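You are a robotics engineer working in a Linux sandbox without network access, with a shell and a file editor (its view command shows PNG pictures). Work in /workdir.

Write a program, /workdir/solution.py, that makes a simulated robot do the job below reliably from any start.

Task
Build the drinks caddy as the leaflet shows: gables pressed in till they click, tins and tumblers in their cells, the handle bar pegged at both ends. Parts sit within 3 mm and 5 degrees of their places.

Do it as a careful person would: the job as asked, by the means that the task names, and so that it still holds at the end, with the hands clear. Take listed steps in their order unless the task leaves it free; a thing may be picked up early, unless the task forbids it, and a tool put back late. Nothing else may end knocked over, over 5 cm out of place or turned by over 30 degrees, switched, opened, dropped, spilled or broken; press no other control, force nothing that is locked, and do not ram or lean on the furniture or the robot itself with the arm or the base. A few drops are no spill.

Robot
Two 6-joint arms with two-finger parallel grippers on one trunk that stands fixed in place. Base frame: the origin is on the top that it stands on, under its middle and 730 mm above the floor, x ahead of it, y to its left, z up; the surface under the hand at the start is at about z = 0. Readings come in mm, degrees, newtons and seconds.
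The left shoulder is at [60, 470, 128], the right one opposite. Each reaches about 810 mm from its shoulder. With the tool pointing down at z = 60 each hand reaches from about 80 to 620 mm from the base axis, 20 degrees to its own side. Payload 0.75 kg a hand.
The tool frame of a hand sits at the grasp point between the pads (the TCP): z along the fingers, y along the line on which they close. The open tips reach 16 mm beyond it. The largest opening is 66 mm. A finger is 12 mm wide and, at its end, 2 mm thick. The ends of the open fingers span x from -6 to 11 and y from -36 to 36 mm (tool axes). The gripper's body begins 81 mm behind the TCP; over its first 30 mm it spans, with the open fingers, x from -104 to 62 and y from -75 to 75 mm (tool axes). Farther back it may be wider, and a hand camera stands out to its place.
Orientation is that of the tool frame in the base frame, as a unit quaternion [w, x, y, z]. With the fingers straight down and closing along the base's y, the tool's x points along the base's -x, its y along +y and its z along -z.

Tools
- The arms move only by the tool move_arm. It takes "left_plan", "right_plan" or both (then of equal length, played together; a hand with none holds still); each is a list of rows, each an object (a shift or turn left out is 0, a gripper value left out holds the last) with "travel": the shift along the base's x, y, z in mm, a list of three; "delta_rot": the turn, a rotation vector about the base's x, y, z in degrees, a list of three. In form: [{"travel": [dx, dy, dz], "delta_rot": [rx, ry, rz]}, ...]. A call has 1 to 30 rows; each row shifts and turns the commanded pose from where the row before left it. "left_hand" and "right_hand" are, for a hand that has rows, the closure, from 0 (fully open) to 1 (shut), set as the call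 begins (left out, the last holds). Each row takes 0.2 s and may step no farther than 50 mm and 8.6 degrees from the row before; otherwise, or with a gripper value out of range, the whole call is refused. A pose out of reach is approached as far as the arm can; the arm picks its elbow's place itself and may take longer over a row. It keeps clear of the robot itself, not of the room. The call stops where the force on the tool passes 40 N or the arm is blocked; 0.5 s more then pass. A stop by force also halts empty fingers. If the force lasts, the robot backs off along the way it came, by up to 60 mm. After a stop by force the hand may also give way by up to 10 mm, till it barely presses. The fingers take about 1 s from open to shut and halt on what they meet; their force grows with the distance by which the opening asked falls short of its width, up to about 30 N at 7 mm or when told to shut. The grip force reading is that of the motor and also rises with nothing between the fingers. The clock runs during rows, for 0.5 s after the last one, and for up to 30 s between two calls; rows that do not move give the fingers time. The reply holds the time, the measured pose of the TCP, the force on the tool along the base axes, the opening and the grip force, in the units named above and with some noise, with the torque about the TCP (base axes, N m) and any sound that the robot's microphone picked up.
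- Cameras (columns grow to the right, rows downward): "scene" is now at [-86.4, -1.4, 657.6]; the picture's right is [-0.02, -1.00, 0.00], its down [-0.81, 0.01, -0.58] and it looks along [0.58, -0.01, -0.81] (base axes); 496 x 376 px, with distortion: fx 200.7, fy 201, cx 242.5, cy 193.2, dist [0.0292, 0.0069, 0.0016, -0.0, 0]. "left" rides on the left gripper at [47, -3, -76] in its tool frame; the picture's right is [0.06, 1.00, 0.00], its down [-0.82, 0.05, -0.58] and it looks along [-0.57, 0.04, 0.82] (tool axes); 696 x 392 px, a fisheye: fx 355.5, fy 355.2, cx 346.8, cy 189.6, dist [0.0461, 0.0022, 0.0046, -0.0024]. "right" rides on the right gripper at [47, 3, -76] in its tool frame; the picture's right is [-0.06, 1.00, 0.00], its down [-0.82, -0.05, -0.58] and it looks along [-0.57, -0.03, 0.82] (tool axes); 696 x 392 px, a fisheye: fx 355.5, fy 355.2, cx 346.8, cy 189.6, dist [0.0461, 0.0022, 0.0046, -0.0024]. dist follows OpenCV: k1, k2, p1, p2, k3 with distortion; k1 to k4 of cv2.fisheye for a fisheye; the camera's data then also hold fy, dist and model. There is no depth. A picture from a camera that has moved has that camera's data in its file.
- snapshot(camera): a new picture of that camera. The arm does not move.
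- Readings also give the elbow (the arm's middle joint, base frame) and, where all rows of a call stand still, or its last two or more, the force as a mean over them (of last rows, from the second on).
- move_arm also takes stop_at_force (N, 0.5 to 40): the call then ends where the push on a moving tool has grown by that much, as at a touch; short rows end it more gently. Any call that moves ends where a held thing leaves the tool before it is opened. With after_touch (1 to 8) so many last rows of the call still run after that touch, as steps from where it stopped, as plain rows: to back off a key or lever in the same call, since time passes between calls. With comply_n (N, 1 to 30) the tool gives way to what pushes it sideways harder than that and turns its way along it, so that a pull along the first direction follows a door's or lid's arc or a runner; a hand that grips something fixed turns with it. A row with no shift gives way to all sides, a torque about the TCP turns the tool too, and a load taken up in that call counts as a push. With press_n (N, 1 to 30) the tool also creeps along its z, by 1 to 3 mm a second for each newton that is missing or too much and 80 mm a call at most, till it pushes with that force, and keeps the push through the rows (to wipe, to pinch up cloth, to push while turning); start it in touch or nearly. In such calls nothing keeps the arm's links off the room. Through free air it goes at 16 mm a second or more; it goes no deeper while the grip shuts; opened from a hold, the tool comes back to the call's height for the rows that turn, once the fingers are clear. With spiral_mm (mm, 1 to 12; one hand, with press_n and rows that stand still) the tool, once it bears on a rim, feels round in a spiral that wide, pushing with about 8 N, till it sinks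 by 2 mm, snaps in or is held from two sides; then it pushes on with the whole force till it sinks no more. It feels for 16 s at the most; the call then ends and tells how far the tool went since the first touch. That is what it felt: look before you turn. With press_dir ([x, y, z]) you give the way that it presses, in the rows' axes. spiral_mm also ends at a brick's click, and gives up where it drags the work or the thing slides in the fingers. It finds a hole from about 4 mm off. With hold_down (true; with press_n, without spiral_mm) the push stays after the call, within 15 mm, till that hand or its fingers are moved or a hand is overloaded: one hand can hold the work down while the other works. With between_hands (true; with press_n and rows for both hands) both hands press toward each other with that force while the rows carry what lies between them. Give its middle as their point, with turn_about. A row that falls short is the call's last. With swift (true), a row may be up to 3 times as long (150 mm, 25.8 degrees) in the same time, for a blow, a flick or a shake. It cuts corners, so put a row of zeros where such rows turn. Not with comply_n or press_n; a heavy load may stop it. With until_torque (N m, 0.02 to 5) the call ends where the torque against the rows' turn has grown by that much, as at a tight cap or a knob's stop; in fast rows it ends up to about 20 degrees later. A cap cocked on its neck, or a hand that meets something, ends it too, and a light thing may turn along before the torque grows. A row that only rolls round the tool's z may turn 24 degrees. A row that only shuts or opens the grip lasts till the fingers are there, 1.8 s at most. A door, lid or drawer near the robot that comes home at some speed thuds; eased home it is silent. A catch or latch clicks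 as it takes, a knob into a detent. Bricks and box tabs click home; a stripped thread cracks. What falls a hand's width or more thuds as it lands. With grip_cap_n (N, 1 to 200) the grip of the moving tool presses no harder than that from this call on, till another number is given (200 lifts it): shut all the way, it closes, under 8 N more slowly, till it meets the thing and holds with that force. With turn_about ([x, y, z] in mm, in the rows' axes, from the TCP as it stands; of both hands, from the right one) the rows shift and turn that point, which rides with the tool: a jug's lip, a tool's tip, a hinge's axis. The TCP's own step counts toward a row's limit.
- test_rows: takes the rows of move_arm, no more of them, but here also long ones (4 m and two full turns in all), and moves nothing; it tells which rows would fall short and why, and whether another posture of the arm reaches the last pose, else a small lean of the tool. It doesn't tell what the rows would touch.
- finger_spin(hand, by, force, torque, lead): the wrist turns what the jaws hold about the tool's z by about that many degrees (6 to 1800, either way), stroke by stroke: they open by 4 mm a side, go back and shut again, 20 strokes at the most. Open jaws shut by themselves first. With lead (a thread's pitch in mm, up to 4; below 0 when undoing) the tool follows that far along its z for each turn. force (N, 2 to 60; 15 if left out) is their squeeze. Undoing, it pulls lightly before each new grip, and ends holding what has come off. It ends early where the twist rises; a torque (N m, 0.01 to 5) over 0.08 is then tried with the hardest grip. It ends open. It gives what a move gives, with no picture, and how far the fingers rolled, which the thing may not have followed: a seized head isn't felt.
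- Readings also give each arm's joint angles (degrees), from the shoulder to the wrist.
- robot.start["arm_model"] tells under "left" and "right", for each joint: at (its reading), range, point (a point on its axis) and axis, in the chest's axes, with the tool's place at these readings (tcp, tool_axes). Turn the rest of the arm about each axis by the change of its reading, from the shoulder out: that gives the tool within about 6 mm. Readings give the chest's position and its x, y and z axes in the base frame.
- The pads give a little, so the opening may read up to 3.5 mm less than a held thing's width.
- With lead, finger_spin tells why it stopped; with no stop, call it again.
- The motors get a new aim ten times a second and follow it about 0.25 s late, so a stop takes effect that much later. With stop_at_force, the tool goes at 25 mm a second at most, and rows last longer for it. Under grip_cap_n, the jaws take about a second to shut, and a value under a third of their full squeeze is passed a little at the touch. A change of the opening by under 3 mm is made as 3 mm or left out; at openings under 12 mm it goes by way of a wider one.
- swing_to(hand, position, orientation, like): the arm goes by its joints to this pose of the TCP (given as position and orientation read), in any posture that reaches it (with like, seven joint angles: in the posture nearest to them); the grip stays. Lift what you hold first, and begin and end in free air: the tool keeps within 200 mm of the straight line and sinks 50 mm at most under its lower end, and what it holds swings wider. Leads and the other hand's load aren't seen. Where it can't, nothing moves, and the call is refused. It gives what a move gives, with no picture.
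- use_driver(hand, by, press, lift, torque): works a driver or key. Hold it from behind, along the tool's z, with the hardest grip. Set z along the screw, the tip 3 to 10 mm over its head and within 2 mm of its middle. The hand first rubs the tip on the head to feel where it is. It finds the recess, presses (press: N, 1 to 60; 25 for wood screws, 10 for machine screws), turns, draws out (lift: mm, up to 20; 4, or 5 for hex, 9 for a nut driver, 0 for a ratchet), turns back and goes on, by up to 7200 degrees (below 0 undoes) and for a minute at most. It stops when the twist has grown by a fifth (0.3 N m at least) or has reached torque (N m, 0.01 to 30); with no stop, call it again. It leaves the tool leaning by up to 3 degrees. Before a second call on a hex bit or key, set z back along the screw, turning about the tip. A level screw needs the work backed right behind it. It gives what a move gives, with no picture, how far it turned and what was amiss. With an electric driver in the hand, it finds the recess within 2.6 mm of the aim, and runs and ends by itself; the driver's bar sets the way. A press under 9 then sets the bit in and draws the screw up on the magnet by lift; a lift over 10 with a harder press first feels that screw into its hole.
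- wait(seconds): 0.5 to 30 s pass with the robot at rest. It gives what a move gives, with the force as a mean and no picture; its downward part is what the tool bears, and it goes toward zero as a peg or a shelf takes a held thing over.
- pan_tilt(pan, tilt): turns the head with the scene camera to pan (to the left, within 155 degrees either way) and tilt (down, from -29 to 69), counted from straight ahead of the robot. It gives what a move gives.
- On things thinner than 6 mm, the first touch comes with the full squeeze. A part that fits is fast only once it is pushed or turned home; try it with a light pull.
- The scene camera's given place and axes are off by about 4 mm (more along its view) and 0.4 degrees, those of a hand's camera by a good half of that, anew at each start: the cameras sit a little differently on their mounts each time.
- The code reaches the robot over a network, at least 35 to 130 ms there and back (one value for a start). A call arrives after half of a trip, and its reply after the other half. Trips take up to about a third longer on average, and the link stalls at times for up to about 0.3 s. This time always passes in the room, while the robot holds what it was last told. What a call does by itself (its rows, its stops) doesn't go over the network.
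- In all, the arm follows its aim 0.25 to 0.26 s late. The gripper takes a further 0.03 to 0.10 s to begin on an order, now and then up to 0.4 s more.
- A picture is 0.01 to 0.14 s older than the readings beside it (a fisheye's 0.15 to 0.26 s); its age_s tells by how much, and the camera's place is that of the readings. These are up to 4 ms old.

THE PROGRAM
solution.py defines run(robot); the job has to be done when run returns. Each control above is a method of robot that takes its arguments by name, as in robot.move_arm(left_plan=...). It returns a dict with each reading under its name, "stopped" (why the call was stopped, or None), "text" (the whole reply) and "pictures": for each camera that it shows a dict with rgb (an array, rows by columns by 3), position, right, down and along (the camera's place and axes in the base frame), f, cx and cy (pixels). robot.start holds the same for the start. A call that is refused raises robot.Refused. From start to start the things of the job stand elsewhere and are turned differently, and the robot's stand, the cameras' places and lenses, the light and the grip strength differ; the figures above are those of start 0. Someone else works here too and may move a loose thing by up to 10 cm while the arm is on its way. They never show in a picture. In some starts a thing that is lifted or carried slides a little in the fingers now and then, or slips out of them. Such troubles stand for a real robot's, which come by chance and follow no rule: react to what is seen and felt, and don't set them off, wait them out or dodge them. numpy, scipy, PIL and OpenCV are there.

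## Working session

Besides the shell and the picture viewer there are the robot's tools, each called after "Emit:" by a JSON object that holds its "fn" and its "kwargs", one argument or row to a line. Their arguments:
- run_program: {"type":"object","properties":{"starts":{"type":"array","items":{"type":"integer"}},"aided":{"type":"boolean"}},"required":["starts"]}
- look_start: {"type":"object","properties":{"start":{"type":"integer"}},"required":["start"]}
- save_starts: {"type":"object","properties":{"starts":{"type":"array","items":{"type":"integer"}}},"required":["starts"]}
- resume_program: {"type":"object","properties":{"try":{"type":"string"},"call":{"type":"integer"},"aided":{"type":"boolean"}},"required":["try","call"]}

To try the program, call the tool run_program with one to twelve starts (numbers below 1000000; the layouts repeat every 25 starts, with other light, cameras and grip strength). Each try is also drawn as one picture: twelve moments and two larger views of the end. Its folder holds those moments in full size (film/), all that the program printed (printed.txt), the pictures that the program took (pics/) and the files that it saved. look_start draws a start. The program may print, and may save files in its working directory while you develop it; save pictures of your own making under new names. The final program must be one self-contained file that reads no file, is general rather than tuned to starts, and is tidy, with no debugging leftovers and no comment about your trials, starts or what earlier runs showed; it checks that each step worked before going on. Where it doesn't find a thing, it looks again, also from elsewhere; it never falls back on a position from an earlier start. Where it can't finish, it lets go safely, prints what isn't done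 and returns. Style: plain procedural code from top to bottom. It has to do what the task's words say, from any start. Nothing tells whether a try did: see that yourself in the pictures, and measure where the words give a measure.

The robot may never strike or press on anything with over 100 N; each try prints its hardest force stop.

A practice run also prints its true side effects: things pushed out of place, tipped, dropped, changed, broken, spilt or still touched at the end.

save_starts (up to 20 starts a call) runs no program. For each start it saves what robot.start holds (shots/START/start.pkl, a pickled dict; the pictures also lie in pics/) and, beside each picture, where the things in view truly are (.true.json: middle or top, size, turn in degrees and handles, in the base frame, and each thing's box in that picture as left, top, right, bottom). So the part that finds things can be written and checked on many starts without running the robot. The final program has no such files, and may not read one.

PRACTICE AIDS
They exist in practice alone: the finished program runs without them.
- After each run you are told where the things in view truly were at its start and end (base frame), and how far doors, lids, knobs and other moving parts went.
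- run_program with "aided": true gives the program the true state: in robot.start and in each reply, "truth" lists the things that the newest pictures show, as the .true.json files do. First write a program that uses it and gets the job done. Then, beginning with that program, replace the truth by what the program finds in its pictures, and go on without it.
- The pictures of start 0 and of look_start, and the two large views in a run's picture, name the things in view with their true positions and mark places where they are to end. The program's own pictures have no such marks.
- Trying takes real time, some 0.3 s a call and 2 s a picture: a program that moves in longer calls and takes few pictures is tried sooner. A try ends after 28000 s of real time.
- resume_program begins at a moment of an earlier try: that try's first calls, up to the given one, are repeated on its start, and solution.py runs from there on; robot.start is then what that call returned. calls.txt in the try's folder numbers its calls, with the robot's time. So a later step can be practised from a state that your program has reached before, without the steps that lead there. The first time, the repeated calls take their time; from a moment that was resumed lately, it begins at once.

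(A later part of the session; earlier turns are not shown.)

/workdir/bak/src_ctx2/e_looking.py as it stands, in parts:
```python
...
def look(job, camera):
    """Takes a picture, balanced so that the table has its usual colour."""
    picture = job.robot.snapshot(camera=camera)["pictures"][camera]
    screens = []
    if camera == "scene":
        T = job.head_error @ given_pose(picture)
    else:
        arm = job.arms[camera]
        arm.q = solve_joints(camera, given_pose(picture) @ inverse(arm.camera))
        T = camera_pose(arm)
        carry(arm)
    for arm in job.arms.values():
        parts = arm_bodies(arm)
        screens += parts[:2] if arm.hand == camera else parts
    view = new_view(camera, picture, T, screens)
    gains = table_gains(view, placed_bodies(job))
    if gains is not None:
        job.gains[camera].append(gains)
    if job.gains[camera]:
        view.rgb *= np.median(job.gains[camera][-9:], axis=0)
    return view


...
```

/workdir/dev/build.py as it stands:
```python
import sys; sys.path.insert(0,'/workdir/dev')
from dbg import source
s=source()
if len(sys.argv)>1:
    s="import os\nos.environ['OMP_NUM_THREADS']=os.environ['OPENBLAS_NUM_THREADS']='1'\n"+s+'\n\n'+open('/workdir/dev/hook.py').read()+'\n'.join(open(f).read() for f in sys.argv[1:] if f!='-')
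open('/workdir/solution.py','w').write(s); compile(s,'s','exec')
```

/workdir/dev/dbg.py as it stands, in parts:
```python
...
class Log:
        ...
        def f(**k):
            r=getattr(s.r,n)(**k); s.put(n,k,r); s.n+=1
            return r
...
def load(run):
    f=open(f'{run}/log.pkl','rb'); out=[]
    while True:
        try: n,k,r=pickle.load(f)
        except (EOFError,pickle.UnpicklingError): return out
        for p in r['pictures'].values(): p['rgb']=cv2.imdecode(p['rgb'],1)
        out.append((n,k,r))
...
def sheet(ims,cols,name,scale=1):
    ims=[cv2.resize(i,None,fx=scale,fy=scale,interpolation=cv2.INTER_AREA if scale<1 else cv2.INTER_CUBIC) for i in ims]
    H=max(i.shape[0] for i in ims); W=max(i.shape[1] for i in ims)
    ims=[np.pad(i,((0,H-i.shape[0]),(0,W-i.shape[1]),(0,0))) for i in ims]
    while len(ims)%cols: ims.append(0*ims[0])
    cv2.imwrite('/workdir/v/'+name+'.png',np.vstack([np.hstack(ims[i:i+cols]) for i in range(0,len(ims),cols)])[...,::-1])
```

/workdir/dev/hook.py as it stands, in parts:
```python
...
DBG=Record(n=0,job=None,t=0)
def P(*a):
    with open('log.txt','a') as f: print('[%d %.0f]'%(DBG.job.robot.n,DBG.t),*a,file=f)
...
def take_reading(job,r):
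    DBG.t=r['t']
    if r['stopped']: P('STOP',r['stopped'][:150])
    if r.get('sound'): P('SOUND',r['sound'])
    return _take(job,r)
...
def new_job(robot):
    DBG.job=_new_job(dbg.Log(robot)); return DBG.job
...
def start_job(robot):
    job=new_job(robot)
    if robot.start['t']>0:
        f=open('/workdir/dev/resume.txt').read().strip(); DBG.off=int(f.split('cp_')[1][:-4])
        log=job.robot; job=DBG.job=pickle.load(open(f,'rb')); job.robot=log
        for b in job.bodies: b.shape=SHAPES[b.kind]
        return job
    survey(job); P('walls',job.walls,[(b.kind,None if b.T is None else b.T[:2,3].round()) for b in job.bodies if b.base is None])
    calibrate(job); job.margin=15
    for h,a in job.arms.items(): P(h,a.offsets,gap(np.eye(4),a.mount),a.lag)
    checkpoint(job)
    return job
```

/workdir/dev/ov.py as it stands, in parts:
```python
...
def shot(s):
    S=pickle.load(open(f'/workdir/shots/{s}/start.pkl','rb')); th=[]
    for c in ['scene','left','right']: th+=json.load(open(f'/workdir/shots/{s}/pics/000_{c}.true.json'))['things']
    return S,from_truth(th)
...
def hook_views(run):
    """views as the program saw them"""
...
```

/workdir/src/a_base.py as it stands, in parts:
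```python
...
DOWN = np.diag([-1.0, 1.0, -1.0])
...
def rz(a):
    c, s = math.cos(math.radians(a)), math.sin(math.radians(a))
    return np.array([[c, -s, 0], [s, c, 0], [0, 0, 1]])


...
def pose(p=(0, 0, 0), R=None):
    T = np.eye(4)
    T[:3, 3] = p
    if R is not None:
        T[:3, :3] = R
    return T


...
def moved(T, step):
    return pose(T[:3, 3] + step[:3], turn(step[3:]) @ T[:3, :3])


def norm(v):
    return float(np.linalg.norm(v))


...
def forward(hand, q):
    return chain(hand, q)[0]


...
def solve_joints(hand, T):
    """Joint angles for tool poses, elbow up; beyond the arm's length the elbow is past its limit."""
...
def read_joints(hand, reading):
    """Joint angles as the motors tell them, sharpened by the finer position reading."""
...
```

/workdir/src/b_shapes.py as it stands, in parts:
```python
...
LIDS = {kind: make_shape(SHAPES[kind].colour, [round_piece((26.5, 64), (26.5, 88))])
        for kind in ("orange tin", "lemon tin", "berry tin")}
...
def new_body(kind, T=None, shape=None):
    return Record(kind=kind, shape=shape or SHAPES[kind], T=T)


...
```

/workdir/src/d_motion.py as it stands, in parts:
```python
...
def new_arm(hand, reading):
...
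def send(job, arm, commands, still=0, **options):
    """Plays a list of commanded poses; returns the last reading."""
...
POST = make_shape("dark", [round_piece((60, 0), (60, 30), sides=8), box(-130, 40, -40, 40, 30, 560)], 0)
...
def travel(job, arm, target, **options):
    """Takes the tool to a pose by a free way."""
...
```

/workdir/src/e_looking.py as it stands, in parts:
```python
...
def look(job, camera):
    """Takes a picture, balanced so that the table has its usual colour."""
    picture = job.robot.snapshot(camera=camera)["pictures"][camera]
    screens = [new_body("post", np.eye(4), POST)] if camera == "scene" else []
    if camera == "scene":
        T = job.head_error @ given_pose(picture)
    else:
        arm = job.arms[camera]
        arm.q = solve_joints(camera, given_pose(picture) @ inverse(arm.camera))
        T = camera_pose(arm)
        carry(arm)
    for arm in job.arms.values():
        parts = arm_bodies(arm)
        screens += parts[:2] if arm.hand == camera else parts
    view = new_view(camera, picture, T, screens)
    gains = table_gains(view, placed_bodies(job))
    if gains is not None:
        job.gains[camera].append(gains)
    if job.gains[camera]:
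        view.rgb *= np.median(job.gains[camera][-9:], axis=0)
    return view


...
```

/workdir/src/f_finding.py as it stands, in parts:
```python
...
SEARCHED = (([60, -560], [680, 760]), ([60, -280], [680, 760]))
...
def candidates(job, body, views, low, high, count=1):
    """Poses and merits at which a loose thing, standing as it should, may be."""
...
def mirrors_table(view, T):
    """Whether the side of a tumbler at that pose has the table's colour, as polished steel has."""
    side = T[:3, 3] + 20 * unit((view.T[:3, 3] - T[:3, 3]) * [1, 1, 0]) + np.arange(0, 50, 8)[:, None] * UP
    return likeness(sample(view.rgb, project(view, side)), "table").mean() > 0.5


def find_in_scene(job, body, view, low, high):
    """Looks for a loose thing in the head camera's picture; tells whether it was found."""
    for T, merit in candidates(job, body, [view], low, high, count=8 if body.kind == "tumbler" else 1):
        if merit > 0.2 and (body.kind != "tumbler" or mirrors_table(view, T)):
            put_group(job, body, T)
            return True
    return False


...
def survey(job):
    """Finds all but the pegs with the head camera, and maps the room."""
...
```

```bash
cd /workdir && cat runs/010_start13/log.txt runs/010_start5/log.txt | cut -c1-600; cat runs/010_start13/calls.txt | cut -c1-150;  export OMP_NUM_THREADS=1 OPENBLAS_NUM_THREADS=1; cat > /tmp/a.py <<'E'
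exec(open('/workdir/dev/ov.py').read())
V=hook_views('runs/010_start13')+hook_views('runs/010_start5')
sheet([v.rgb.clip(0,255).astype(np.uint8) for v in V],3,'a',1)
E
python /tmp/a.py
```

```text
[11 14] walls [750. 690. 900.] [('floor', array([ 321., -464.])), ('plate rack', array([287., 359.])), ('rail rack', array([ 218., -190.])), ('bar', array([432., 359.])), ('orange tin', array([454., 383.])), ('lemon tin', array([457., 268.])), ('berry tin', array([394., 593.])), ('tumbler', array([ 357., -321.])), ('tumbler', array([ 604., -477.])), ('tumbler', array([ 646., -468.])), ('peg', None), ('peg', None)]
[11 14] walls [760. 600. 900.] [('floor', array([ 327., -573.])), ('plate rack', array([159., 270.])), ('rail rack', array([ 305., -271.])), ('bar', array([425., -36.])), ('orange tin', array([334., 216.])), ('lemon tin', array([411., 225.])), ('berry tin', array([413., 327.])), ('tumbler', array([ 467., -448.])), ('tumbler', array([ 500., -275.])), ('tumbler', array([ 602., -579.])), ('peg', None), ('peg', None)]
1 2.2 s move_arm
2 5.4 s move_arm
3 6.9 s pan_tilt
4 7.9 s wait
5 7.9 s snapshot
6 9.9 s pan_tilt
7 11.0 s wait
8 11.0 s snapshot
9 12.6 s pan_tilt
10 13.6 s wait
11 13.7 s snapshot
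```

View /workdir/v/a.png

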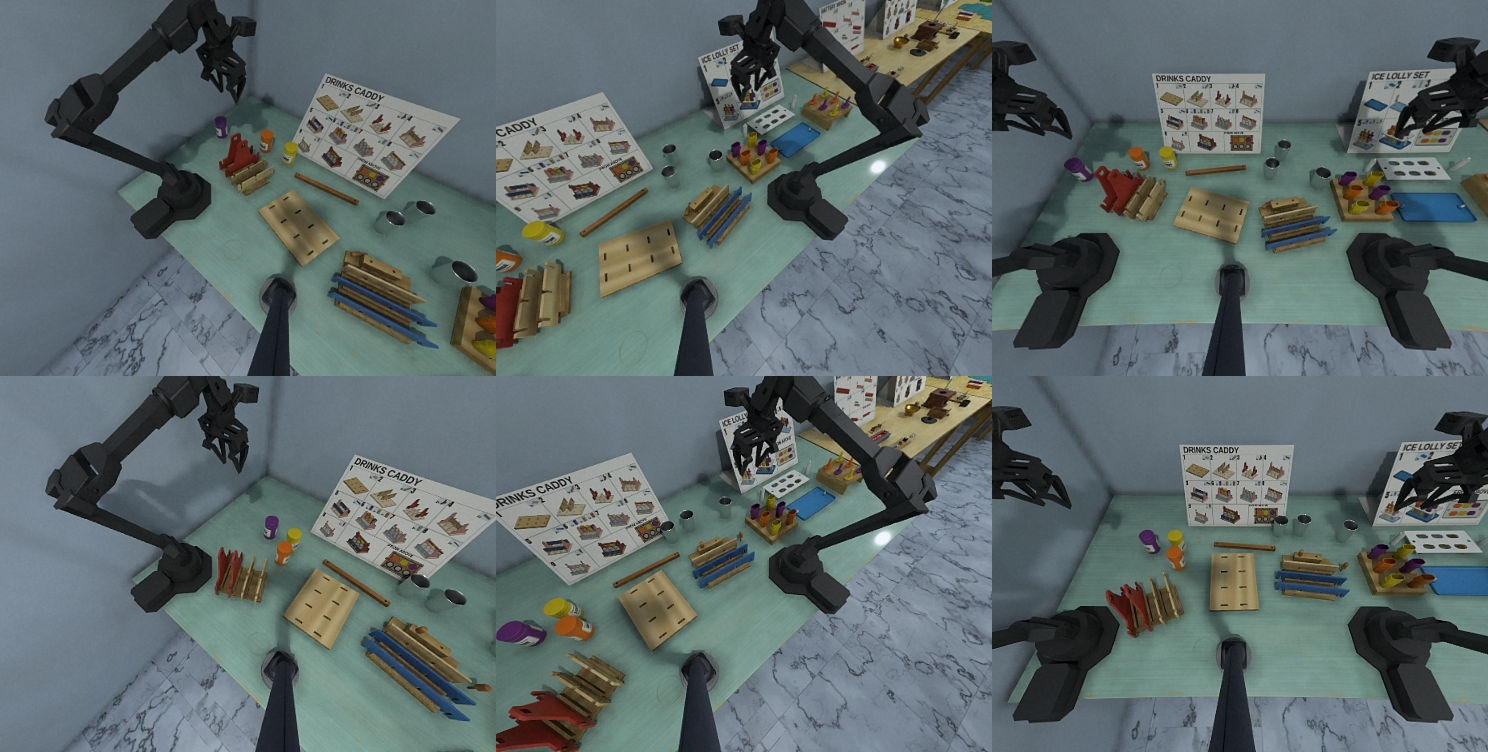

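```bash
cd /workdir && export OMP_NUM_THREADS=1 OPENBLAS_NUM_THREADS=1 && python - <<'E'
p='/workdir/src/e_looking.py'; s=open(p).read()
s=s.replace('''    screens = [new_body("post", np.eye(4), POST)] if camera == "scene" else []
''','''    screens = []
''')
open(p,'w').write(s)
E
cat > /tmp/a.py <<'E'
exec(open('/workdir/dev/ov.py').read())
for s in (13,5):
    S,B=shot(s); job=new_job(Record(start=S)); V=hook_views(f'runs/010_start{s}')[::-1]
    for v in V:
      out=[]; job=new_job(Record(start=S))
      for b in job.bodies:
        if b.base is None and b.kind!='peg':
            c=candidates(job,b,[v],*SEARCHED[b.kind in LIDS],count=4 if b.kind=='tumbler' else 1)
            ok=find_in_scene(job,b,v,*SEARCHED[b.kind in LIDS])
            e=min([norm(x.T[:2,3]-b.T[:2,3]) for x in B if x.kind==b.kind]+[99]) if ok else -1
            out.append('%s %.0f(%s)'%(b.kind[:3],e,' '.join('%.2f%s'%(m,'' if mirrors_table(v,T) else 'x') for T,m in c)))
      print(s,' '.join(out))
E
python /tmp/a.py
```

```text
13 flo 7(0.30x) pla 6(0.27x) rai 6(0.25x) bar 7(0.56x) ora 10(0.65x) lem 11(0.68x) ber 10(0.65x) tum 11(0.56 0.55 0.49 0.39x) tum 10(0.55 0.48 0.39x 0.30x) tum 12(0.50 0.40x 0.30x 0.29)
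13 flo 9(0.35x) pla -1(0.18x) rai 8(0.22x) bar 7(0.63x) ora 63(0.26x) lem 9(0.75x) ber -1(-0.01x) tum 12(0.54 0.49 0.49 0.41x) tum 11(0.50 0.50 0.41x 0.34x) tum 11(0.50 0.41x 0.34x 0.31)
13 flo 8(0.31x) pla 7(0.22x) rai 3(0.29x) bar 8(0.59x) ora 12(0.62x) lem 12(0.68x) ber 13(0.59x) tum 7(0.68 0.62 0.60 0.40x) tum 8(0.62 0.60 0.41x 0.30) tum 7(0.51 0.40x 0.29 0.27)
5 flo 6(0.39x) pla 5(0.26x) rai 5(0.29x) bar 5(0.57x) ora 6(0.70x) lem 6(0.71x) ber 7(0.70x) tum 6(0.57 0.56 0.51 0.42x) tum 4(0.55 0.51 0.41x 0.37) tum 6(0.51 0.41x 0.36 0.35x)
5 flo 6(0.44x) pla 4(0.28x) rai 5(0.26x) bar 6(0.64x) ora 6(0.76x) lem 7(0.77x) ber 8(0.72x) tum 8(0.54 0.53 0.51 0.44x) tum 5(0.53 0.50 0.43x 0.35) tum 7(0.50 0.43x 0.35 0.32x)
5 flo 5(0.41x) pla 3(0.22x) rai 3(0.35x) bar 4(0.67x) ora 6(0.69x) lem 5(0.70x) ber 7(0.66x) tum 4(0.61 0.52 0.40x 0.31x) tum 5(0.52 0.40x 0.30x 0.25) tum 99(0.41x 0.31x 0.27 0.23)
```

```bash
cd /workdir && python - <<'E'
p='/workdir/src/f_finding.py'; s=open(p).read()
s=s.replace('''        if merit > 0.2 and''','''        if merit > (0.19 if body.shape.colour == "wood" else 0.37) and''')
open(p,'w').write(s)
E
python dev/build.py dev/x2.py
```

```text
(no output)
```

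Emit:
{"fn": "run_program", "kwargs": {
  "starts": [13,5]
}}

```text
start 13: the program crashed; ended at 62 s after 29 calls; force stops 0; side effects: none; picture: runs/011_start13/film.png
truly, at the start (base frame, mm): caddy floor middle [235.0, 75.0, 6.0], turned -107.0 degrees; divider middle [283.0, 332.0, 41.0], turned -106.0 degrees; side rail middle [128.0, -218.0, 35.0], turned -77.0 degrees; handle peg middle [269.0, -128.0, 18.0], turned -136.0 degrees; divider middle [271.0, 289.0, 41.0], turned -106.0 degrees; side rail middle [171.0, -208.0, 35.0], turned -77.0 degrees; handle peg middle [236.0, -170.0, 18.0], turned -169.0 degrees; middle rail middle [215.0, -197.0, 35.0], turned -77.0 degrees; handle bar middle [434.0, 72.0, 8.0], turned 97.0 degrees; orange powder tin middle [462.0, 380.0, 44.0], turned 166.0 degrees; steel tumbler middle [408.0, -149.0, 42.0], turned 46.0 degrees; lemon powder tin middle [466.0, 263.0, 44.0], turned 171.0 degrees; steel tumbler middle [506.0, -206.0, 42.0], turned -42.0 degrees; berry powder tin middle [404.0, 593.0, 44.0], turned -24.0 degrees; steel tumbler middle [362.0, -328.0, 42.0], turned 125.0 degrees; gable middle [309.0, 418.0, 89.0], turned -106.0 degrees
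truly, at the end (base frame, mm): caddy floor middle [235.0, 75.0, 6.0], turned -107.0 degrees; divider middle [283.0, 332.0, 41.0], turned -106.0 degrees; side rail middle [128.0, -218.0, 35.0], turned -77.0 degrees; handle peg middle [269.0, -128.0, 18.0], turned -136.0 degrees; divider middle [271.0, 289.0, 41.0], turned -106.0 degrees; side rail middle [171.0, -208.0, 35.0], turned -77.0 degrees; handle peg middle [236.0, -170.0, 18.0], turned -169.0 degrees; middle rail middle [215.0, -197.0, 35.0], turned -77.0 degrees; handle bar middle [434.0, 72.0, 8.0], turned 97.0 degrees; orange powder tin middle [462.0, 380.0, 44.0], turned 166.0 degrees; steel tumbler middle [408.0, -149.0, 42.0], turned 46.0 degrees; lemon powder tin middle [466.0, 263.0, 44.0], turned 171.0 degrees; steel tumbler middle [506.0, -206.0, 42.0], turned -42.0 degrees; berry powder tin middle [404.0, 593.0, 44.0], turned -24.0 degrees; steel tumbler middle [362.0, -328.0, 42.0], turned 125.0 degrees; gable middle [309.0, 418.0, 89.0], turned -106.0 degrees
Traceback (most recent call last):
  File "solution.py", line 1630, in run
    job=start_job(robot)
  File "solution.py", line 1625, in start_job
    calibrate(job); job.margin=15
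    ~~~~~~~~~^^^^^
  File "solution.py", line 1081, in calibrate
    travel(job, arm, choice.T, still=2)
    ~~~~~~^^^^^^^^^^^^^^^^^^^^^^^^^^^^^
  File "solution.py", line 914, in travel
    if follow(job, arm, route(job, arm, goal, job.margin), **options)["stopped"]:
                        ~~~~~^^^^^^^^^^^^^^^^^^^^^^^^^^^^
  File "solution.py", line 906, in route
    raise Trouble(f"the {hand} arm finds no free way")
<run_path>.Trouble: the right arm finds no free way

start 5: the program ran to its end; ended at 266 s after 139 calls; force stops 0; side effects: none; picture: runs/011_start5/film.png
truly, at the start (base frame, mm): caddy floor middle [263.0, 2.0, 6.0], turned 1.0 degrees; divider middle [165.0, 247.0, 41.0], turned -66.0 degrees; side rail middle [210.0, -261.0, 35.0], turned -97.0 degrees; handle peg middle [352.0, -249.0, 40.0], turned 83.0 degrees; divider middle [184.0, 206.0, 41.0], turned -66.0 degrees; side rail middle [254.0, -267.0, 35.0], turned -97.0 degrees; handle peg middle [305.0, -403.0, 26.0], turned 176.0 degrees; middle rail middle [299.0, -272.0, 35.0], turned -97.0 degrees; handle bar middle [418.0, -42.0, 8.0], turned -95.0 degrees; orange powder tin middle [330.0, 212.0, 44.0], turned -76.0 degrees; steel tumbler middle [491.0, -187.0, 42.0], turned 90.0 degrees; lemon powder tin middle [407.0, 221.0, 44.0], turned -96.0 degrees; steel tumbler middle [496.0, -278.0, 42.0], turned -127.0 degrees; berry powder tin middle [407.0, 324.0, 44.0], turned -31.0 degrees; steel tumbler middle [461.0, -449.0, 42.0], turned -74.0 degrees; gable middle [128.0, 329.0, 89.0], turned -66.0 degrees
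truly, at the end (base frame, mm): caddy floor middle [267.0, 4.0, 6.0], turned 3.0 degrees; divider middle [240.0, -6.0, 43.0], turned 40.0 degrees; side rail middle [210.0, -261.0, 35.0], turned -97.0 degrees; handle peg middle [352.0, -249.0, 40.0], turned 83.0 degrees; divider middle [290.0, 35.0, 43.0], turned 40.0 degrees; side rail middle [254.0, -267.0, 35.0], turned -97.0 degrees; handle peg middle [305.0, -403.0, 26.0], turned 176.0 degrees; middle rail middle [299.0, -272.0, 35.0], turned -97.0 degrees; handle bar middle [418.0, -42.0, 8.0], turned -95.0 degrees; orange powder tin middle [330.0, 212.0, 44.0], turned -76.0 degrees; steel tumbler middle [491.0, -187.0, 42.0], turned 90.0 degrees; lemon powder tin middle [407.0, 221.0, 44.0], turned -96.0 degrees; steel tumbler middle [496.0, -278.0, 42.0], turned -127.0 degrees; berry powder tin middle [407.0, 324.0, 44.0], turned -31.0 degrees; steel tumbler middle [461.0, -449.0, 42.0], turned -74.0 degrees; gable middle [427.0, 117.0, 14.0], turned -72.0 degrees
```

```bash
cd /workdir && cat runs/011_start5/log.txt | cut -c1-420; tail -5 runs/011_start13/log.txt | cut -c1-400
```

```text
[11 14] walls [770. 600. 900.] [('floor', array([268.,   5.])), ('plate rack', array([160., 269.])), ('rail rack', array([ 303., -270.])), ('bar', array([423., -45.])), ('orange tin', array([335., 215.])), ('lemon tin', array([413., 224.])), ('berry tin', array([414., 328.])), ('tumbler', array([ 467., -448.])), ('tumbler', array([ 500., -275.])), ('tumbler', array([ 496., -184.])), ('peg', None), ('peg', None)]
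[13 23] fit 1 sight_fingertips finger 0.45 finger 0.48 maxerr 1.6
[13 23] fit 2 sight_floor floor 0.81 maxerr 0.8
[15 28] fit 3 sight_fingertips finger 0.47 finger 0.51 maxerr 0.3
[15 28] fit 4 sight_floor floor 0.92 maxerr 0.5
[17 33] fit 5 sight_floor floor 0.92 maxerr 0.1
[19 37] fit 6 sight_floor floor 0.96 maxerr 0.1
[21 43] fit 7 sight_floor floor 0.93 maxerr 0.1
[23 46] fit 8 sight_floor floor 0.96 maxerr 0.0
[25 50] fit 9 sight_floor floor 0.89 maxerr 0.1
[29 65] fit 10 sight_fingertips finger 0.44 finger 0.43 maxerr 1.6
[29 65] fit 11 sight_floor floor 0.85 maxerr 1.1
[31 72] fit 12 sight_fingertips finger 0.43 finger 0.44 maxerr 0.7
[31 72] fit 13 sight_floor floor 0.98 maxerr 0.3
[34 80] fit 14 sight_floor floor 0.85 maxerr 0.1
[36 87] fit 15 sight_floor floor 0.93 maxerr 0.1
[38 91] fit 16 sight_floor floor 0.95 maxerr 0.0
[40 94] fit 17 sight_floor floor 0.96 maxerr 0.0
[42 98] fit 18 sight_floor floor 0.90 maxerr 0.1
[44 108] left [ 0.56 -0.23 -0.68 -2.33  0.48 -0.88] [ 2.43  2.65  4.31 -0.22  0.28 -0.32] [-0.05  1.38  0.32  0.01  0.29 -0.08  0.07  1.19  0.41  0.18  0.29  0.34  1.86  1.25  5.98 -0.06 -0.13 -0.1 ]
[44 108] right [-1.04  0.12  0.26  2.97 -0.26  1.93] [ 0.09  1.87 -4.35 -0.07  0.26  0.07] [ 0.03  1.12  0.38  0.06  0.52  0.04  0.1   1.09  0.51  0.09  0.27  0.33  1.22 -0.46  0.52  0.05 -0.18  0.15]
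[44 108] checkpoint 44
[44 108] plan divider left 12.080087672437331
[46 114] fit 19 refine plate rack 0.64 divider 0.79 divider 0.78 gable 0.82 gable 0.88 maxerr 3.6
[48 117] fit 20 refine plate rack 0.42 divider 0.79 divider 0.79 gable 0.77 gable 0.00 maxerr 0.6
[53 125] grip [ 0.39  0.    0.33  0.   -0.34  0.  ] 5.2
[57 132] fit 21 measure_hold floor 0.90 divider 0.68 maxerr 0.9
[60 134] fit 22 measure_hold floor 0.95 divider 0.67 maxerr 0.7
[64 139] in hand [-2.   -0.28 -0.26 -1.14  0.25  0.03] rel [-2.11 -1.57 13.96 -0.23  0.57  0.36] [-5.4 10.  -1.2]
[65 140] at 7.0 [-1.03 -2.65 11.04 -0.4   0.08  0.02] [ 0.1 -1.6  7.8]
[66 143] at 0.0 [-0.   -2.9  10.96 -0.71 -0.07 -0.4 ] [ 0.6 -2.7 19.3]
[67 144] at -1 [ 0.12 -3.06 11.13 -1.06 -0.14 -0.22] [-0.2 -1.2 16.9]
[68 150] STOP stopped in row 5 (left hand): it sank and bears again, or is held from two sides; the commanded pose is now the measured one
[68 150] spiral t: 149.7
left_position: [301.1, 20.3, 41.0]
left_orientation: [0.008, 0.709, 0.705, 0.01]
left_force: [1.2, -3.2, 1.4]
left_mean force: [-1.47, 0.26, 11.11]
left_ft_torque: [0.05, -0.04, 0.01]
left_grip_width: 5.2
left_gripper_force: 29.0
left_joint angles: [62.4, 35.9, 0.0, 72.7, -1.6, 70.9, -27.5]
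left_elbow: [164.3, 272.1, 335.9]
right_position: [193.3, -98.0, 134.9]
right_orientation: [0.253, -0.406, 0.874, 0.089]
right_force: [-0.9, -4.4, -2.2]
right_mean force: [0.01, -1.65, 1.81]
right_ft_torque: [0.21, -0.03, 0.12]
right_grip_width: 66.1
right_gripper_force: 0.0
right_joint angles: [78 [ 4.41 -0.66 -0.15 -1.25 -0.3   0.33]
[70 150] fit 23 measure_hold floor 0.91 divider 0.66 maxerr 1.7
[70 150] seen [ 1.21 -0.64  0.3   0.19  0.56 -0.07]
[70 150] drag [265.09   4.13   1.61] [260.  15.  40.]
[71 155] dragged [263.64  13.07  40.12] [  6.7 -12.3  -1.6] 5.2
[74 158] fit 24 refine floor 0.03 divider 0.48 maxerr 0.7
[74 158] after [ 1.13 -0.62  0.21  0.25 -0.11 -0.08] [263.49  13.51  40.03]
[74 158] checkpoint 74
[74 158] plan divider left 29.649163666041296
[76 164] fit 25 refine plate rack 0.39 divider 0.82 gable 0.80 gable 0.85 maxerr 1.2
[78 167] fit 26 refine plate rack 0.44 divider 0.86 gable 0.55 gable 0.64 maxerr 0.4
[84 177] grip [ 0.04  0.   -0.91  0.   -0.21  0.  ] 5.2
[90 191] fit 27 measure_hold floor 0.03 divider 0.38 divider 0.66 maxerr 0.7
[93 193] fit 28 measure_hold floor 0.04 divider 0.53 divider 0.61 maxerr 1.3
[97 198] in hand [-0.68 -0.21  0.15 -0.39  0.28  0.01] rel [-0.2   2.09 13.4   0.4  -0.19 -0.03] [-2.   5.3  0.4]
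[98 200] at 7.0 [ 0.44  0.35  6.71  0.05 -0.34 -0.15] [ 0.7 -2.   3.2]
[99 202] at 0.0 [-0.34  0.13  2.29 -0.15 -0.14 -0.16] [-1.1  0.2 10.6]
[100 203] at -1 [-0.48 -0.09  2.39 -0.24 -0.11 -0.19] [ 0.1  0.1 10.9]
[102 203] fit 29 measure_hold floor 0.02 divider 0.49 divider 0.59 maxerr 0.7
[102 203] seen [-0.26  0.08  2.36 -0.05  0.04 -0.06]
[105 206] fit 30 refine floor 0.02 divider 0.26 divider 0.78 maxerr 1.2
[105 206] after [-0.26  0.08  2.29  0.05  1.19 -0.02] [266.04  13.92  39.74]
[105 206] checkpoint 105
[105 206] plan gable left 24.107818533190425
[108 214] fit 31 refine plate rack 0.42 gable 0.55 gable 0.71 maxerr 0.9
[111 220] fit 32 refine plate rack 0.32 gable 0.70 gable 0.86 maxerr 0.5
[116 228] grip [ 0.07 -0.   -0.63  0.   -0.13  0.  ] 4.9
[121 241] fit 33 measure_hold floor 0.04 divider 0.67 divider 0.76 gable 0.78 maxerr 2.6
[124 243] fit 34 measure_hold floor 0.05 divider 0.29 divider 0.63 gable 0.59 maxerr 1.7
[128 248] in hand [ 0.18 -0.55  3.15 -0.33  0.74 -0.99] rel [-3.85  0.53  7.04  0.19 -0.11 -0.29] [-5.4  7.4 -0.1]
[129 250] at 7.0 [-3.42 -0.21  2.08 -0.09 -0.2  -0.31] [-0.2 -1.2  3.8]
[130 252] at 0.0 [-2.37  0.43 -4.72 -0.07 -0.3  -0.28] [ 1.  -0.8  3.6]
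[131 253] at -1 [-2.54 -0.8  -4.84 -0.28 -0.27 -0.31] [-2.4  4.7  1. ]
[132 255] press t: 255.3
left_position: [339.0, 68.2, 109.8]
left_orientation: [0.284, 0.437, 0.847, -0.105]
left_force: [-4.9, 7.1, 27.2]
left_mean force: [-3.53, 4.55, 19.53]
left_ft_torque: [0.15, 0.14, 0.06]
left_grip_width: 5.2
left_gripper_force: 28.8
left_joint angles: [57.6, 9.9, 0.0, 108.0, -12.4, 27.8, 12.2]
left_elbow: [119.0, 377.0, 413.0]
right_position: [270.2, -44.7, 146.1]
right_orientation: [0.234, -0.516, 0.817, 0.112]
right_force: [-0.8, -1.2, 1.2]
right_mean force: [-0.5, -1.86, 1.75]
right_ft_torque: [-0.09, 0.09, 0.03]
right_grip_width: 66.1
right_gripper_force: 0.1
right_joint angles: [65.3, 6.4, 0.0, 103.2, -5.7, 40.8, 4.0]
right_elbow: [99.0, -385.9, 419.9]
left joints allow a turn about the tool's z of: [180.0, -160.0]
chest position: [0.1, 0.1, 128.0]
chest axes: [[1.0, 0.0, 0.0003], [0.0, 1.0, 0.0], [-0.0003, 0.0, 1.0]]
head pan, tilt: [0.0, 57.9]
hardest press of base, trunk [ -3.72 -19.54 -12.46  -5.21   0.12   0.02] [-4.9  7.1 27.2]
[134 255] fit 35 measure_hold floor 0.04 divider 0.00 divider 0.00 gable 0.35 maxerr 0.6
[134 255] seen [-38.08  -4.58  -4.    -5.04  -0.05  -0.28]
[137 258] fit 36 refine floor 0.00 divider 0.00 divider 0.00 gable 0.00 maxerr 1.3
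[137 258] after [-89.44   0.05  -0.11  -5.07   0.26  -0.31] [264.24  13.07  40.46]
[137 258] checkpoint 137
[137 258] no plan gable
[137 258] no plan middle rail
[137 258] no plan side rail
[137 258] no plan side rail
[22 47] fit 7 sight_floor floor 0.95 maxerr 0.0
[24 50] fit 8 sight_floor floor 0.92 maxerr 0.0
[26 54] fit 9 sight_floor floor 0.98 maxerr 0.0
[29 62] fit 10 sight_fingertips finger 0.47 finger 0.48 maxerr 0.8
[29 62] fit 11 sight_floor floor 0.91 maxerr 0.4
```

View /workdir/runs/011_start5/film.png

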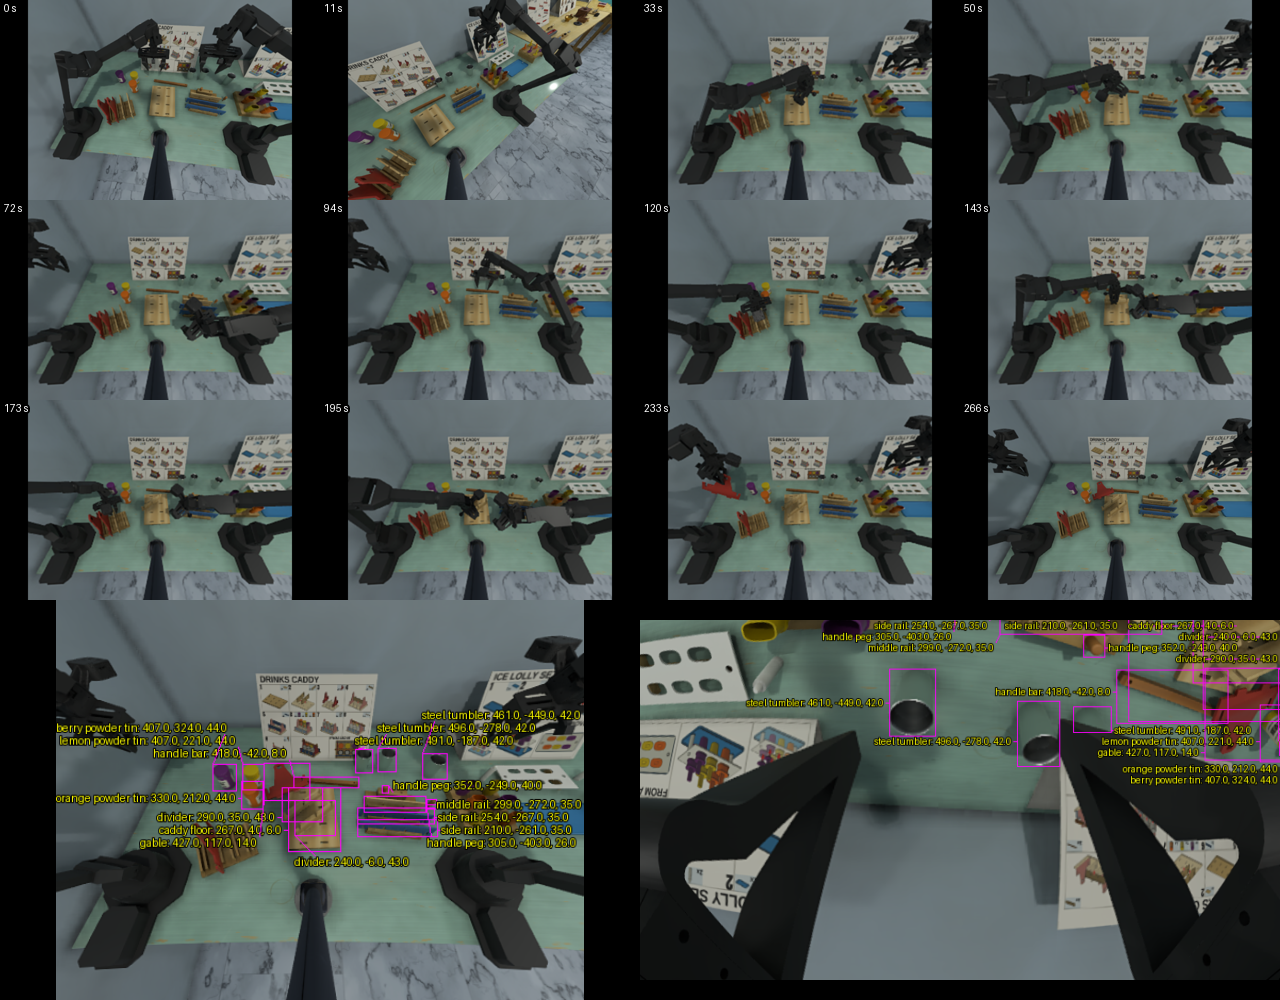

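```bash
cd /workdir && export OMP_NUM_THREADS=1 OPENBLAS_NUM_THREADS=1 && cat > dev/jl.py <<'E'
exec(open('/workdir/dev/ov.py').read())
run,h,a,b=sys.argv[1],sys.argv[2],int(sys.argv[3]),int(sys.argv[4])
L=[x for x in load(run) if x[0]!='note']; arm=new_arm(h,L[0][2]); C=arm.command; q0=arm.q; c0=q0
for i,(n,k,r) in enumerate(L):
    if h+'_position' not in r: continue
    rows=k.get(h+'_plan',[])
    for row in rows: C=moved(C,np.r_[row['travel'],row['delta_rot']])
    q=read_joints(h,r); c=solve_joints(h,C)
    if a<=i<=b: print(i,'%.1f'%r['t'],len(rows),'dc',c-c0,'dq',q-q0,'q-c',q-c,'p',r[h+'_position'],r[h+'_force'],{x:y for x,y in k.items() if 'plan' not in x})
    q0,c0=q,c
    if r['stopped'] and rows: C=forward(h,q); c0=q
E
python dev/jl.py runs/011_start5 left 45 72
```

```text
45 113.8 27 dc [-47.48  27.15   8.27  -0.59 -19.74 143.39] dq [-48.46  26.37   8.     0.18 -18.42 142.06] q-c [-0.15 -0.24 -1.1   0.3   1.99 -0.27] p [225.6, 190.8, 159.0] [0.2, 0.0, 3.2] {'left_hand': 0.0}
47 116.7 11 dc [ -2.27  -3.18  13.8    0.06 -11.86 -47.44] dq [ -2.03  -1.83  14.03  -0.65 -11.93 -46.37] q-c [ 0.09  1.11 -0.87 -0.41  1.92  0.79] p [198.3, 213.1, 100.0] [2.1, -6.1, -1.1] {'left_hand': 0.0}
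49 118.4 1 dc [0. 0. 0. 0. 0. 0.] dq [-0.05 -0.09  0.14  0.05 -0.08 -0.53] q-c [ 0.03  1.03 -0.73 -0.36  1.85  0.26] p [198.0, 213.5, 99.8] [2.8, -6.1, -1.4] {'left_hand': 0.6363636363636364}
50 119.9 5 dc [ 0.14  3.5   1.95  0.49 -3.62  0.57] dq [ 0.19  1.94  1.7   0.26 -3.32  0.73] q-c [ 0.08 -0.54 -0.98 -0.58  2.14  0.42] p [199.5, 214.0, 82.0] [0.1, 0.4, 4.3] {}
51 122.1 8 dc [ 0.04  3.36  3.02  0.29 -6.42 -0.89] dq [ 0.17  3.25  3.05  0.14 -6.3  -0.38] q-c [ 0.21 -0.65 -0.95 -0.74  2.26  0.93] p [199.8, 215.1, 52.0] [-0.7, -1.7, 5.0] {}
52 123.0 1 dc [0. 0. 0. 0. 0. 0.] dq [-0.07  0.02  0.08  0.4  -0.26 -0.3 ] q-c [ 0.15 -0.62 -0.87 -0.34  2.    0.63] p [200.7, 215.1, 51.5] [0.6, -0.4, 9.4] {'left_hand': 1.0}
53 125.1 8 dc [ 0.01 -6.35 -5.17 -0.08  9.85 -0.06] dq [ 0.   -4.42 -4.35  0.    9.37 -0.03] q-c [ 0.14  1.3  -0.05 -0.26  1.52  0.65] p [200.9, 216.6, 93.7] [0.7, -1.3, -6.4] {}
54 128.3 13 dc [ -0.46  41.61 -54.46  -0.86  13.24 -66.95] dq [ -0.25  39.8  -53.59  -1.16  12.02 -66.96] q-c [ 0.35 -0.51  0.82 -0.56  0.31  0.65] p [296.6, 18.8, 71.5] [-6.8, 12.6, -2.1] {}
55 131.8 0 dc [0. 0. 0. 0. 0. 0.] dq [-0.01  0.09 -0.2  -0.    0.04 -0.  ] q-c [ 0.34 -0.42  0.63 -0.57  0.35  0.64] p [296.8, 18.1, 71.7] [-4.4, 10.2, -1.1] {'right_hand': 0.0}
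58 133.8 6 dc [ 0.18  0.85  1.74  0.14 -1.9   0.9 ] dq [ 0.05  0.77  1.21 -0.16 -1.67  0.69] q-c [ 0.2  -0.49  0.1  -0.87  0.58  0.43] p [296.3, 18.7, 58.7] [0.8, -1.9, 4.6] {}
61 135.2 3 dc [ 0.29  0.55 -1.39 -0.14  1.   -0.46] dq [ 0.21  1.03 -1.44 -0.01  1.28 -0.1 ] q-c [ 0.12 -0.01  0.05 -0.74  0.85  0.8 ] p [298.5, 18.4, 56.8] [-2.1, 3.8, 1.8] {}
62 136.3 3 dc [-0.24 -2.92  1.64  0.02 -1.05 -0.1 ] dq [-0.01 -0.72  1.54  0.12 -1.22 -0.22] q-c [ 0.34  2.19 -0.05 -0.65  0.68  0.68] p [297.6, 20.6, 55.4] [8.3, -15.6, -1.4] {}
63 137.4 3 dc [ 0.01  2.74 -1.11 -0.    0.75  0.81] dq [-0.05  0.14 -0.32  0.13  0.49  0.59] q-c [ 0.29 -0.41  0.74 -0.52  0.42  0.46] p [297.5, 20.9, 55.8] [-4.9, 9.6, 0.0] {}
64 138.6 3 dc [-0.12  0.08 -0.1  -0.65  0.01 -0.89] dq [-0.09  0.27 -0.37 -0.68  0.12 -0.76] q-c [ 0.32 -0.22  0.47 -0.55  0.53  0.59] p [295.2, 18.5, 55.2] [-5.4, 10.0, -1.2] {}
65 140.5 7 dc [ 0.04  0.36  1.41  0.68 -1.52  0.63] dq [-0.1   0.18  0.27  0.38 -0.81  0.16] q-c [ 0.18 -0.41 -0.67 -0.86  1.24  0.12] p [296.1, 17.5, 52.3] [0.1, -1.6, 7.8] {}
66 142.7 8 dc [ 0.19  0.45  0.59 -0.   -1.04  0.01] dq [ 0.1  -0.13  0.26 -0.   -0.47  0.54] q-c [ 0.09 -0.99 -1.   -0.86  1.81  0.65] p [297.2, 17.4, 52.2] [0.6, -2.7, 19.3] {}
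67 144.4 6 dc [ 0.    0.07  0.08 -0.   -0.15 -0.54] dq [ 0.04 -0.26  0.44 -0.1  -0.52 -0.1 ] q-c [ 0.13 -1.31 -0.64 -0.96  1.43  1.09] p [297.2, 17.5, 52.2] [-0.2, -1.2, 16.9] {}
68 149.7 5 dc [0. 0. 0. 0. 0. 0.] dq [ 0.52  0.43  1.49  0.04 -2.18 -0.01] q-c [ 0.66 -0.88  0.85 -0.92 -0.74  1.07] p [301.1, 20.3, 41.0] [1.2, -3.2, 1.4] {'press_n': 10, 'spiral_mm': 4, 'press_dir': [0, 0, -1]}
71 155.3 21 dc [ -1.07 -10.09  13.15   1.06  -6.43 -39.85] dq [ -1.39  -8.25  12.01   2.19  -5.29 -40.65] q-c [-0.33  1.85 -1.14  1.13  1.14 -0.8 ] p [281.3, 47.7, 52.9] [6.7, -12.3, -1.6] {}
72 156.3 1 dc [0. 0. 0. 0. 0. 0.] dq [-0.02 -0.01  0.   -0.11  0.01  0.01] q-c [-0.35  1.83 -1.14  1.03  1.15 -0.79] p [280.8, 47.5, 53.0] [5.1, -8.9, -2.7] {'left_hand': 0.8181818181818181}
```

```bash
cd /workdir && echo /workdir/runs/011_start5/cp_44.pkl > dev/resume.txt && cat > dev/x3.py <<'E'
def run(robot):
    job=start_job(robot); arm=job.arms['left']; out=[]
    F=np.array([0.15,1.1,0.45,0.15,0.28,0.3]); rng=np.random.default_rng(0)
    for p in ([280,30,110],[260,250,230]):
        travel(job,arm,pose(p,rz(60)@DOWN),still=2); c0=solve_joints('left',arm.command)-arm.side*F
        def to(c,n=1):
            a=solve_joints('left',arm.command); r=send(job,arm,[forward('left',a+(c-a)*(i+1)/n) for i in range(n)]); out.append((r['t'],n,c,arm.q,arm.force))
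        def rest(s):
            r=take_reading(job,job.robot.wait(seconds=s)); out.append((r['t'],0,out[-1][2],arm.q,arm.force))
        to(c0)
        for s in (1,2,4,8): rest(s)
        for k,n in [(.5,1),(-.5,1),(.9,1),(-.9,1),(1.5,1),(-1.5,1),(1.5,6),(2,3),(2.5,3),(2.7,1),(-1.5,10),(-2,3),(-2.5,3),(0,1)]:
            to(c0+k*F*[1,1,1,1,-1,1],n)
            for s in (.5,.5,1,2)[:4 if abs(k)<1.6 else 1]: rest(s)
        for s in (4,8,16): rest(s)
    pickle.dump(out,open('id.pkl','wb'))
E
python dev/build.py dev/x3.py
```

```text
(no output)
```

Emit:
{"fn": "resume_program", "kwargs": {
  "try": "011_start5",
  "call": 44
}}

```text
start 5: the program crashed; ended at 108 s after 0 calls; force stops 0; side effects: none; picture: runs/012_start5/film.png
truly, at the start (base frame, mm): caddy floor middle [263.0, 2.0, 6.0], turned 1.0 degrees; divider middle [165.0, 247.0, 41.0], turned -66.0 degrees; side rail middle [210.0, -261.0, 35.0], turned -97.0 degrees; handle peg middle [352.0, -249.0, 40.0], turned 83.0 degrees; divider middle [184.0, 206.0, 41.0], turned -66.0 degrees; side rail middle [254.0, -267.0, 35.0], turned -97.0 degrees; handle peg middle [305.0, -403.0, 26.0], turned 176.0 degrees; middle rail middle [299.0, -272.0, 35.0], turned -97.0 degrees; handle bar middle [418.0, -42.0, 8.0], turned -95.0 degrees; orange powder tin middle [330.0, 212.0, 44.0], turned -76.0 degrees; steel tumbler middle [491.0, -187.0, 42.0], turned 90.0 degrees; lemon powder tin middle [407.0, 221.0, 44.0], turned -96.0 degrees; steel tumbler middle [496.0, -278.0, 42.0], turned -127.0 degrees; berry powder tin middle [407.0, 324.0, 44.0], turned -31.0 degrees; steel tumbler middle [461.0, -449.0, 42.0], turned -74.0 degrees; gable middle [128.0, 329.0, 89.0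], turned -66.0 degrees
truly, at the end (base frame, mm): caddy floor middle [263.0, 2.0, 6.0], turned 1.0 degrees; divider middle [165.0, 247.0, 41.0], turned -66.0 degrees; side rail middle [210.0, -261.0, 35.0], turned -97.0 degrees; handle peg middle [352.0, -249.0, 40.0], turned 83.0 degrees; divider middle [184.0, 206.0, 41.0], turned -66.0 degrees; side rail middle [254.0, -267.0, 35.0], turned -97.0 degrees; handle peg middle [305.0, -403.0, 26.0], turned 176.0 degrees; middle rail middle [299.0, -272.0, 35.0], turned -97.0 degrees; handle bar middle [418.0, -42.0, 8.0], turned -95.0 degrees; orange powder tin middle [330.0, 212.0, 44.0], turned -76.0 degrees; steel tumbler middle [491.0, -187.0, 42.0], turned 90.0 degrees; lemon powder tin middle [407.0, 221.0, 44.0], turned -96.0 degrees; steel tumbler middle [496.0, -278.0, 42.0], turned -127.0 degrees; berry powder tin middle [407.0, 324.0, 44.0], turned -31.0 degrees; steel tumbler middle [461.0, -449.0, 42.0], turned -74.0 degrees; gable middle [128.0, 329.0, 89.0], turned -66.0 degrees
Traceback (most recent call last):
  File "solution.py", line 1630, in run
    job=start_job(robot); arm=job.arms['left']; out=[]
  File "solution.py", line 1618, in start_job
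    job=new_job(robot)
  File "solution.py", line 1608, in new_job
    DBG.job=_new_job(dbg.Log(robot)); return DBG.job
            ~~~~~~~~^^^^^^^^^^^^^^^^
  File "solution.py", line 1556, in new_job
    job = Record(robot=robot, arms={hand: new_arm(hand, robot.start) for hand in HANDS}, bodies=[], margin=30.0,
                                          ~~~~~~~^^^^^^^^^^^^^^^^^^^
  File "solution.py", line 660, in new_arm
    camera=inverse(start) @ given_pose(reading["pictures"][hand]),
                                       ~~~~~~~~~~~~~~~~~~~^^^^^^
KeyError: 'left'
```

```bash
cd /workdir && python - <<'E'
p='dev/hook.py'; s=open(p).read()
s=s.replace('''    job=new_job(robot)
    if robot.start['t']>0:''','''    if robot.start['t']>0:''').replace("log=job.robot; job=DBG.job","log=dbg.Log(robot); job=DBG.job").replace("    survey(job); P(","    job=new_job(robot); survey(job); P(")
open(p,'w').write(s)
E
python dev/build.py dev/x3.py
```

```text
(no output)
```

Emit:
{"fn": "resume_program", "kwargs": {
  "try": "011_start5",
  "call": 44
}}

```text
start 5: the program ran to its end; ended at 362 s after 128 calls; force stops 0; side effects: none; picture: runs/013_start5/film.png
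truly, at the start (base frame, mm): caddy floor middle [263.0, 2.0, 6.0], turned 1.0 degrees; divider middle [165.0, 247.0, 41.0], turned -66.0 degrees; side rail middle [210.0, -261.0, 35.0], turned -97.0 degrees; handle peg middle [352.0, -249.0, 40.0], turned 83.0 degrees; divider middle [184.0, 206.0, 41.0], turned -66.0 degrees; side rail middle [254.0, -267.0, 35.0], turned -97.0 degrees; handle peg middle [305.0, -403.0, 26.0], turned 176.0 degrees; middle rail middle [299.0, -272.0, 35.0], turned -97.0 degrees; handle bar middle [418.0, -42.0, 8.0], turned -95.0 degrees; orange powder tin middle [330.0, 212.0, 44.0], turned -76.0 degrees; steel tumbler middle [491.0, -187.0, 42.0], turned 90.0 degrees; lemon powder tin middle [407.0, 221.0, 44.0], turned -96.0 degrees; steel tumbler middle [496.0, -278.0, 42.0], turned -127.0 degrees; berry powder tin middle [407.0, 324.0, 44.0], turned -31.0 degrees; steel tumbler middle [461.0, -449.0, 42.0], turned -74.0 degrees; gable middle [128.0, 329.0, 89.0], turned -66.0 degrees
truly, at the end (base frame, mm): caddy floor middle [263.0, 2.0, 6.0], turned 1.0 degrees; divider middle [165.0, 247.0, 41.0], turned -66.0 degrees; side rail middle [210.0, -261.0, 35.0], turned -97.0 degrees; handle peg middle [352.0, -249.0, 40.0], turned 83.0 degrees; divider middle [184.0, 206.0, 41.0], turned -66.0 degrees; side rail middle [254.0, -267.0, 35.0], turned -97.0 degrees; handle peg middle [305.0, -403.0, 26.0], turned 176.0 degrees; middle rail middle [299.0, -272.0, 35.0], turned -97.0 degrees; handle bar middle [418.0, -42.0, 8.0], turned -95.0 degrees; orange powder tin middle [330.0, 212.0, 44.0], turned -76.0 degrees; steel tumbler middle [491.0, -187.0, 42.0], turned 90.0 degrees; lemon powder tin middle [407.0, 221.0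, 44.0], turned -96.0 degrees; steel tumbler middle [496.0, -278.0, 42.0], turned -127.0 degrees; berry powder tin middle [407.0, 324.0, 44.0], turned -31.0 degrees; steel tumbler middle [461.0, -449.0, 42.0], turned -74.0 degrees; gable middle [128.0, 329.0, 89.0], turned -66.0 degrees
```

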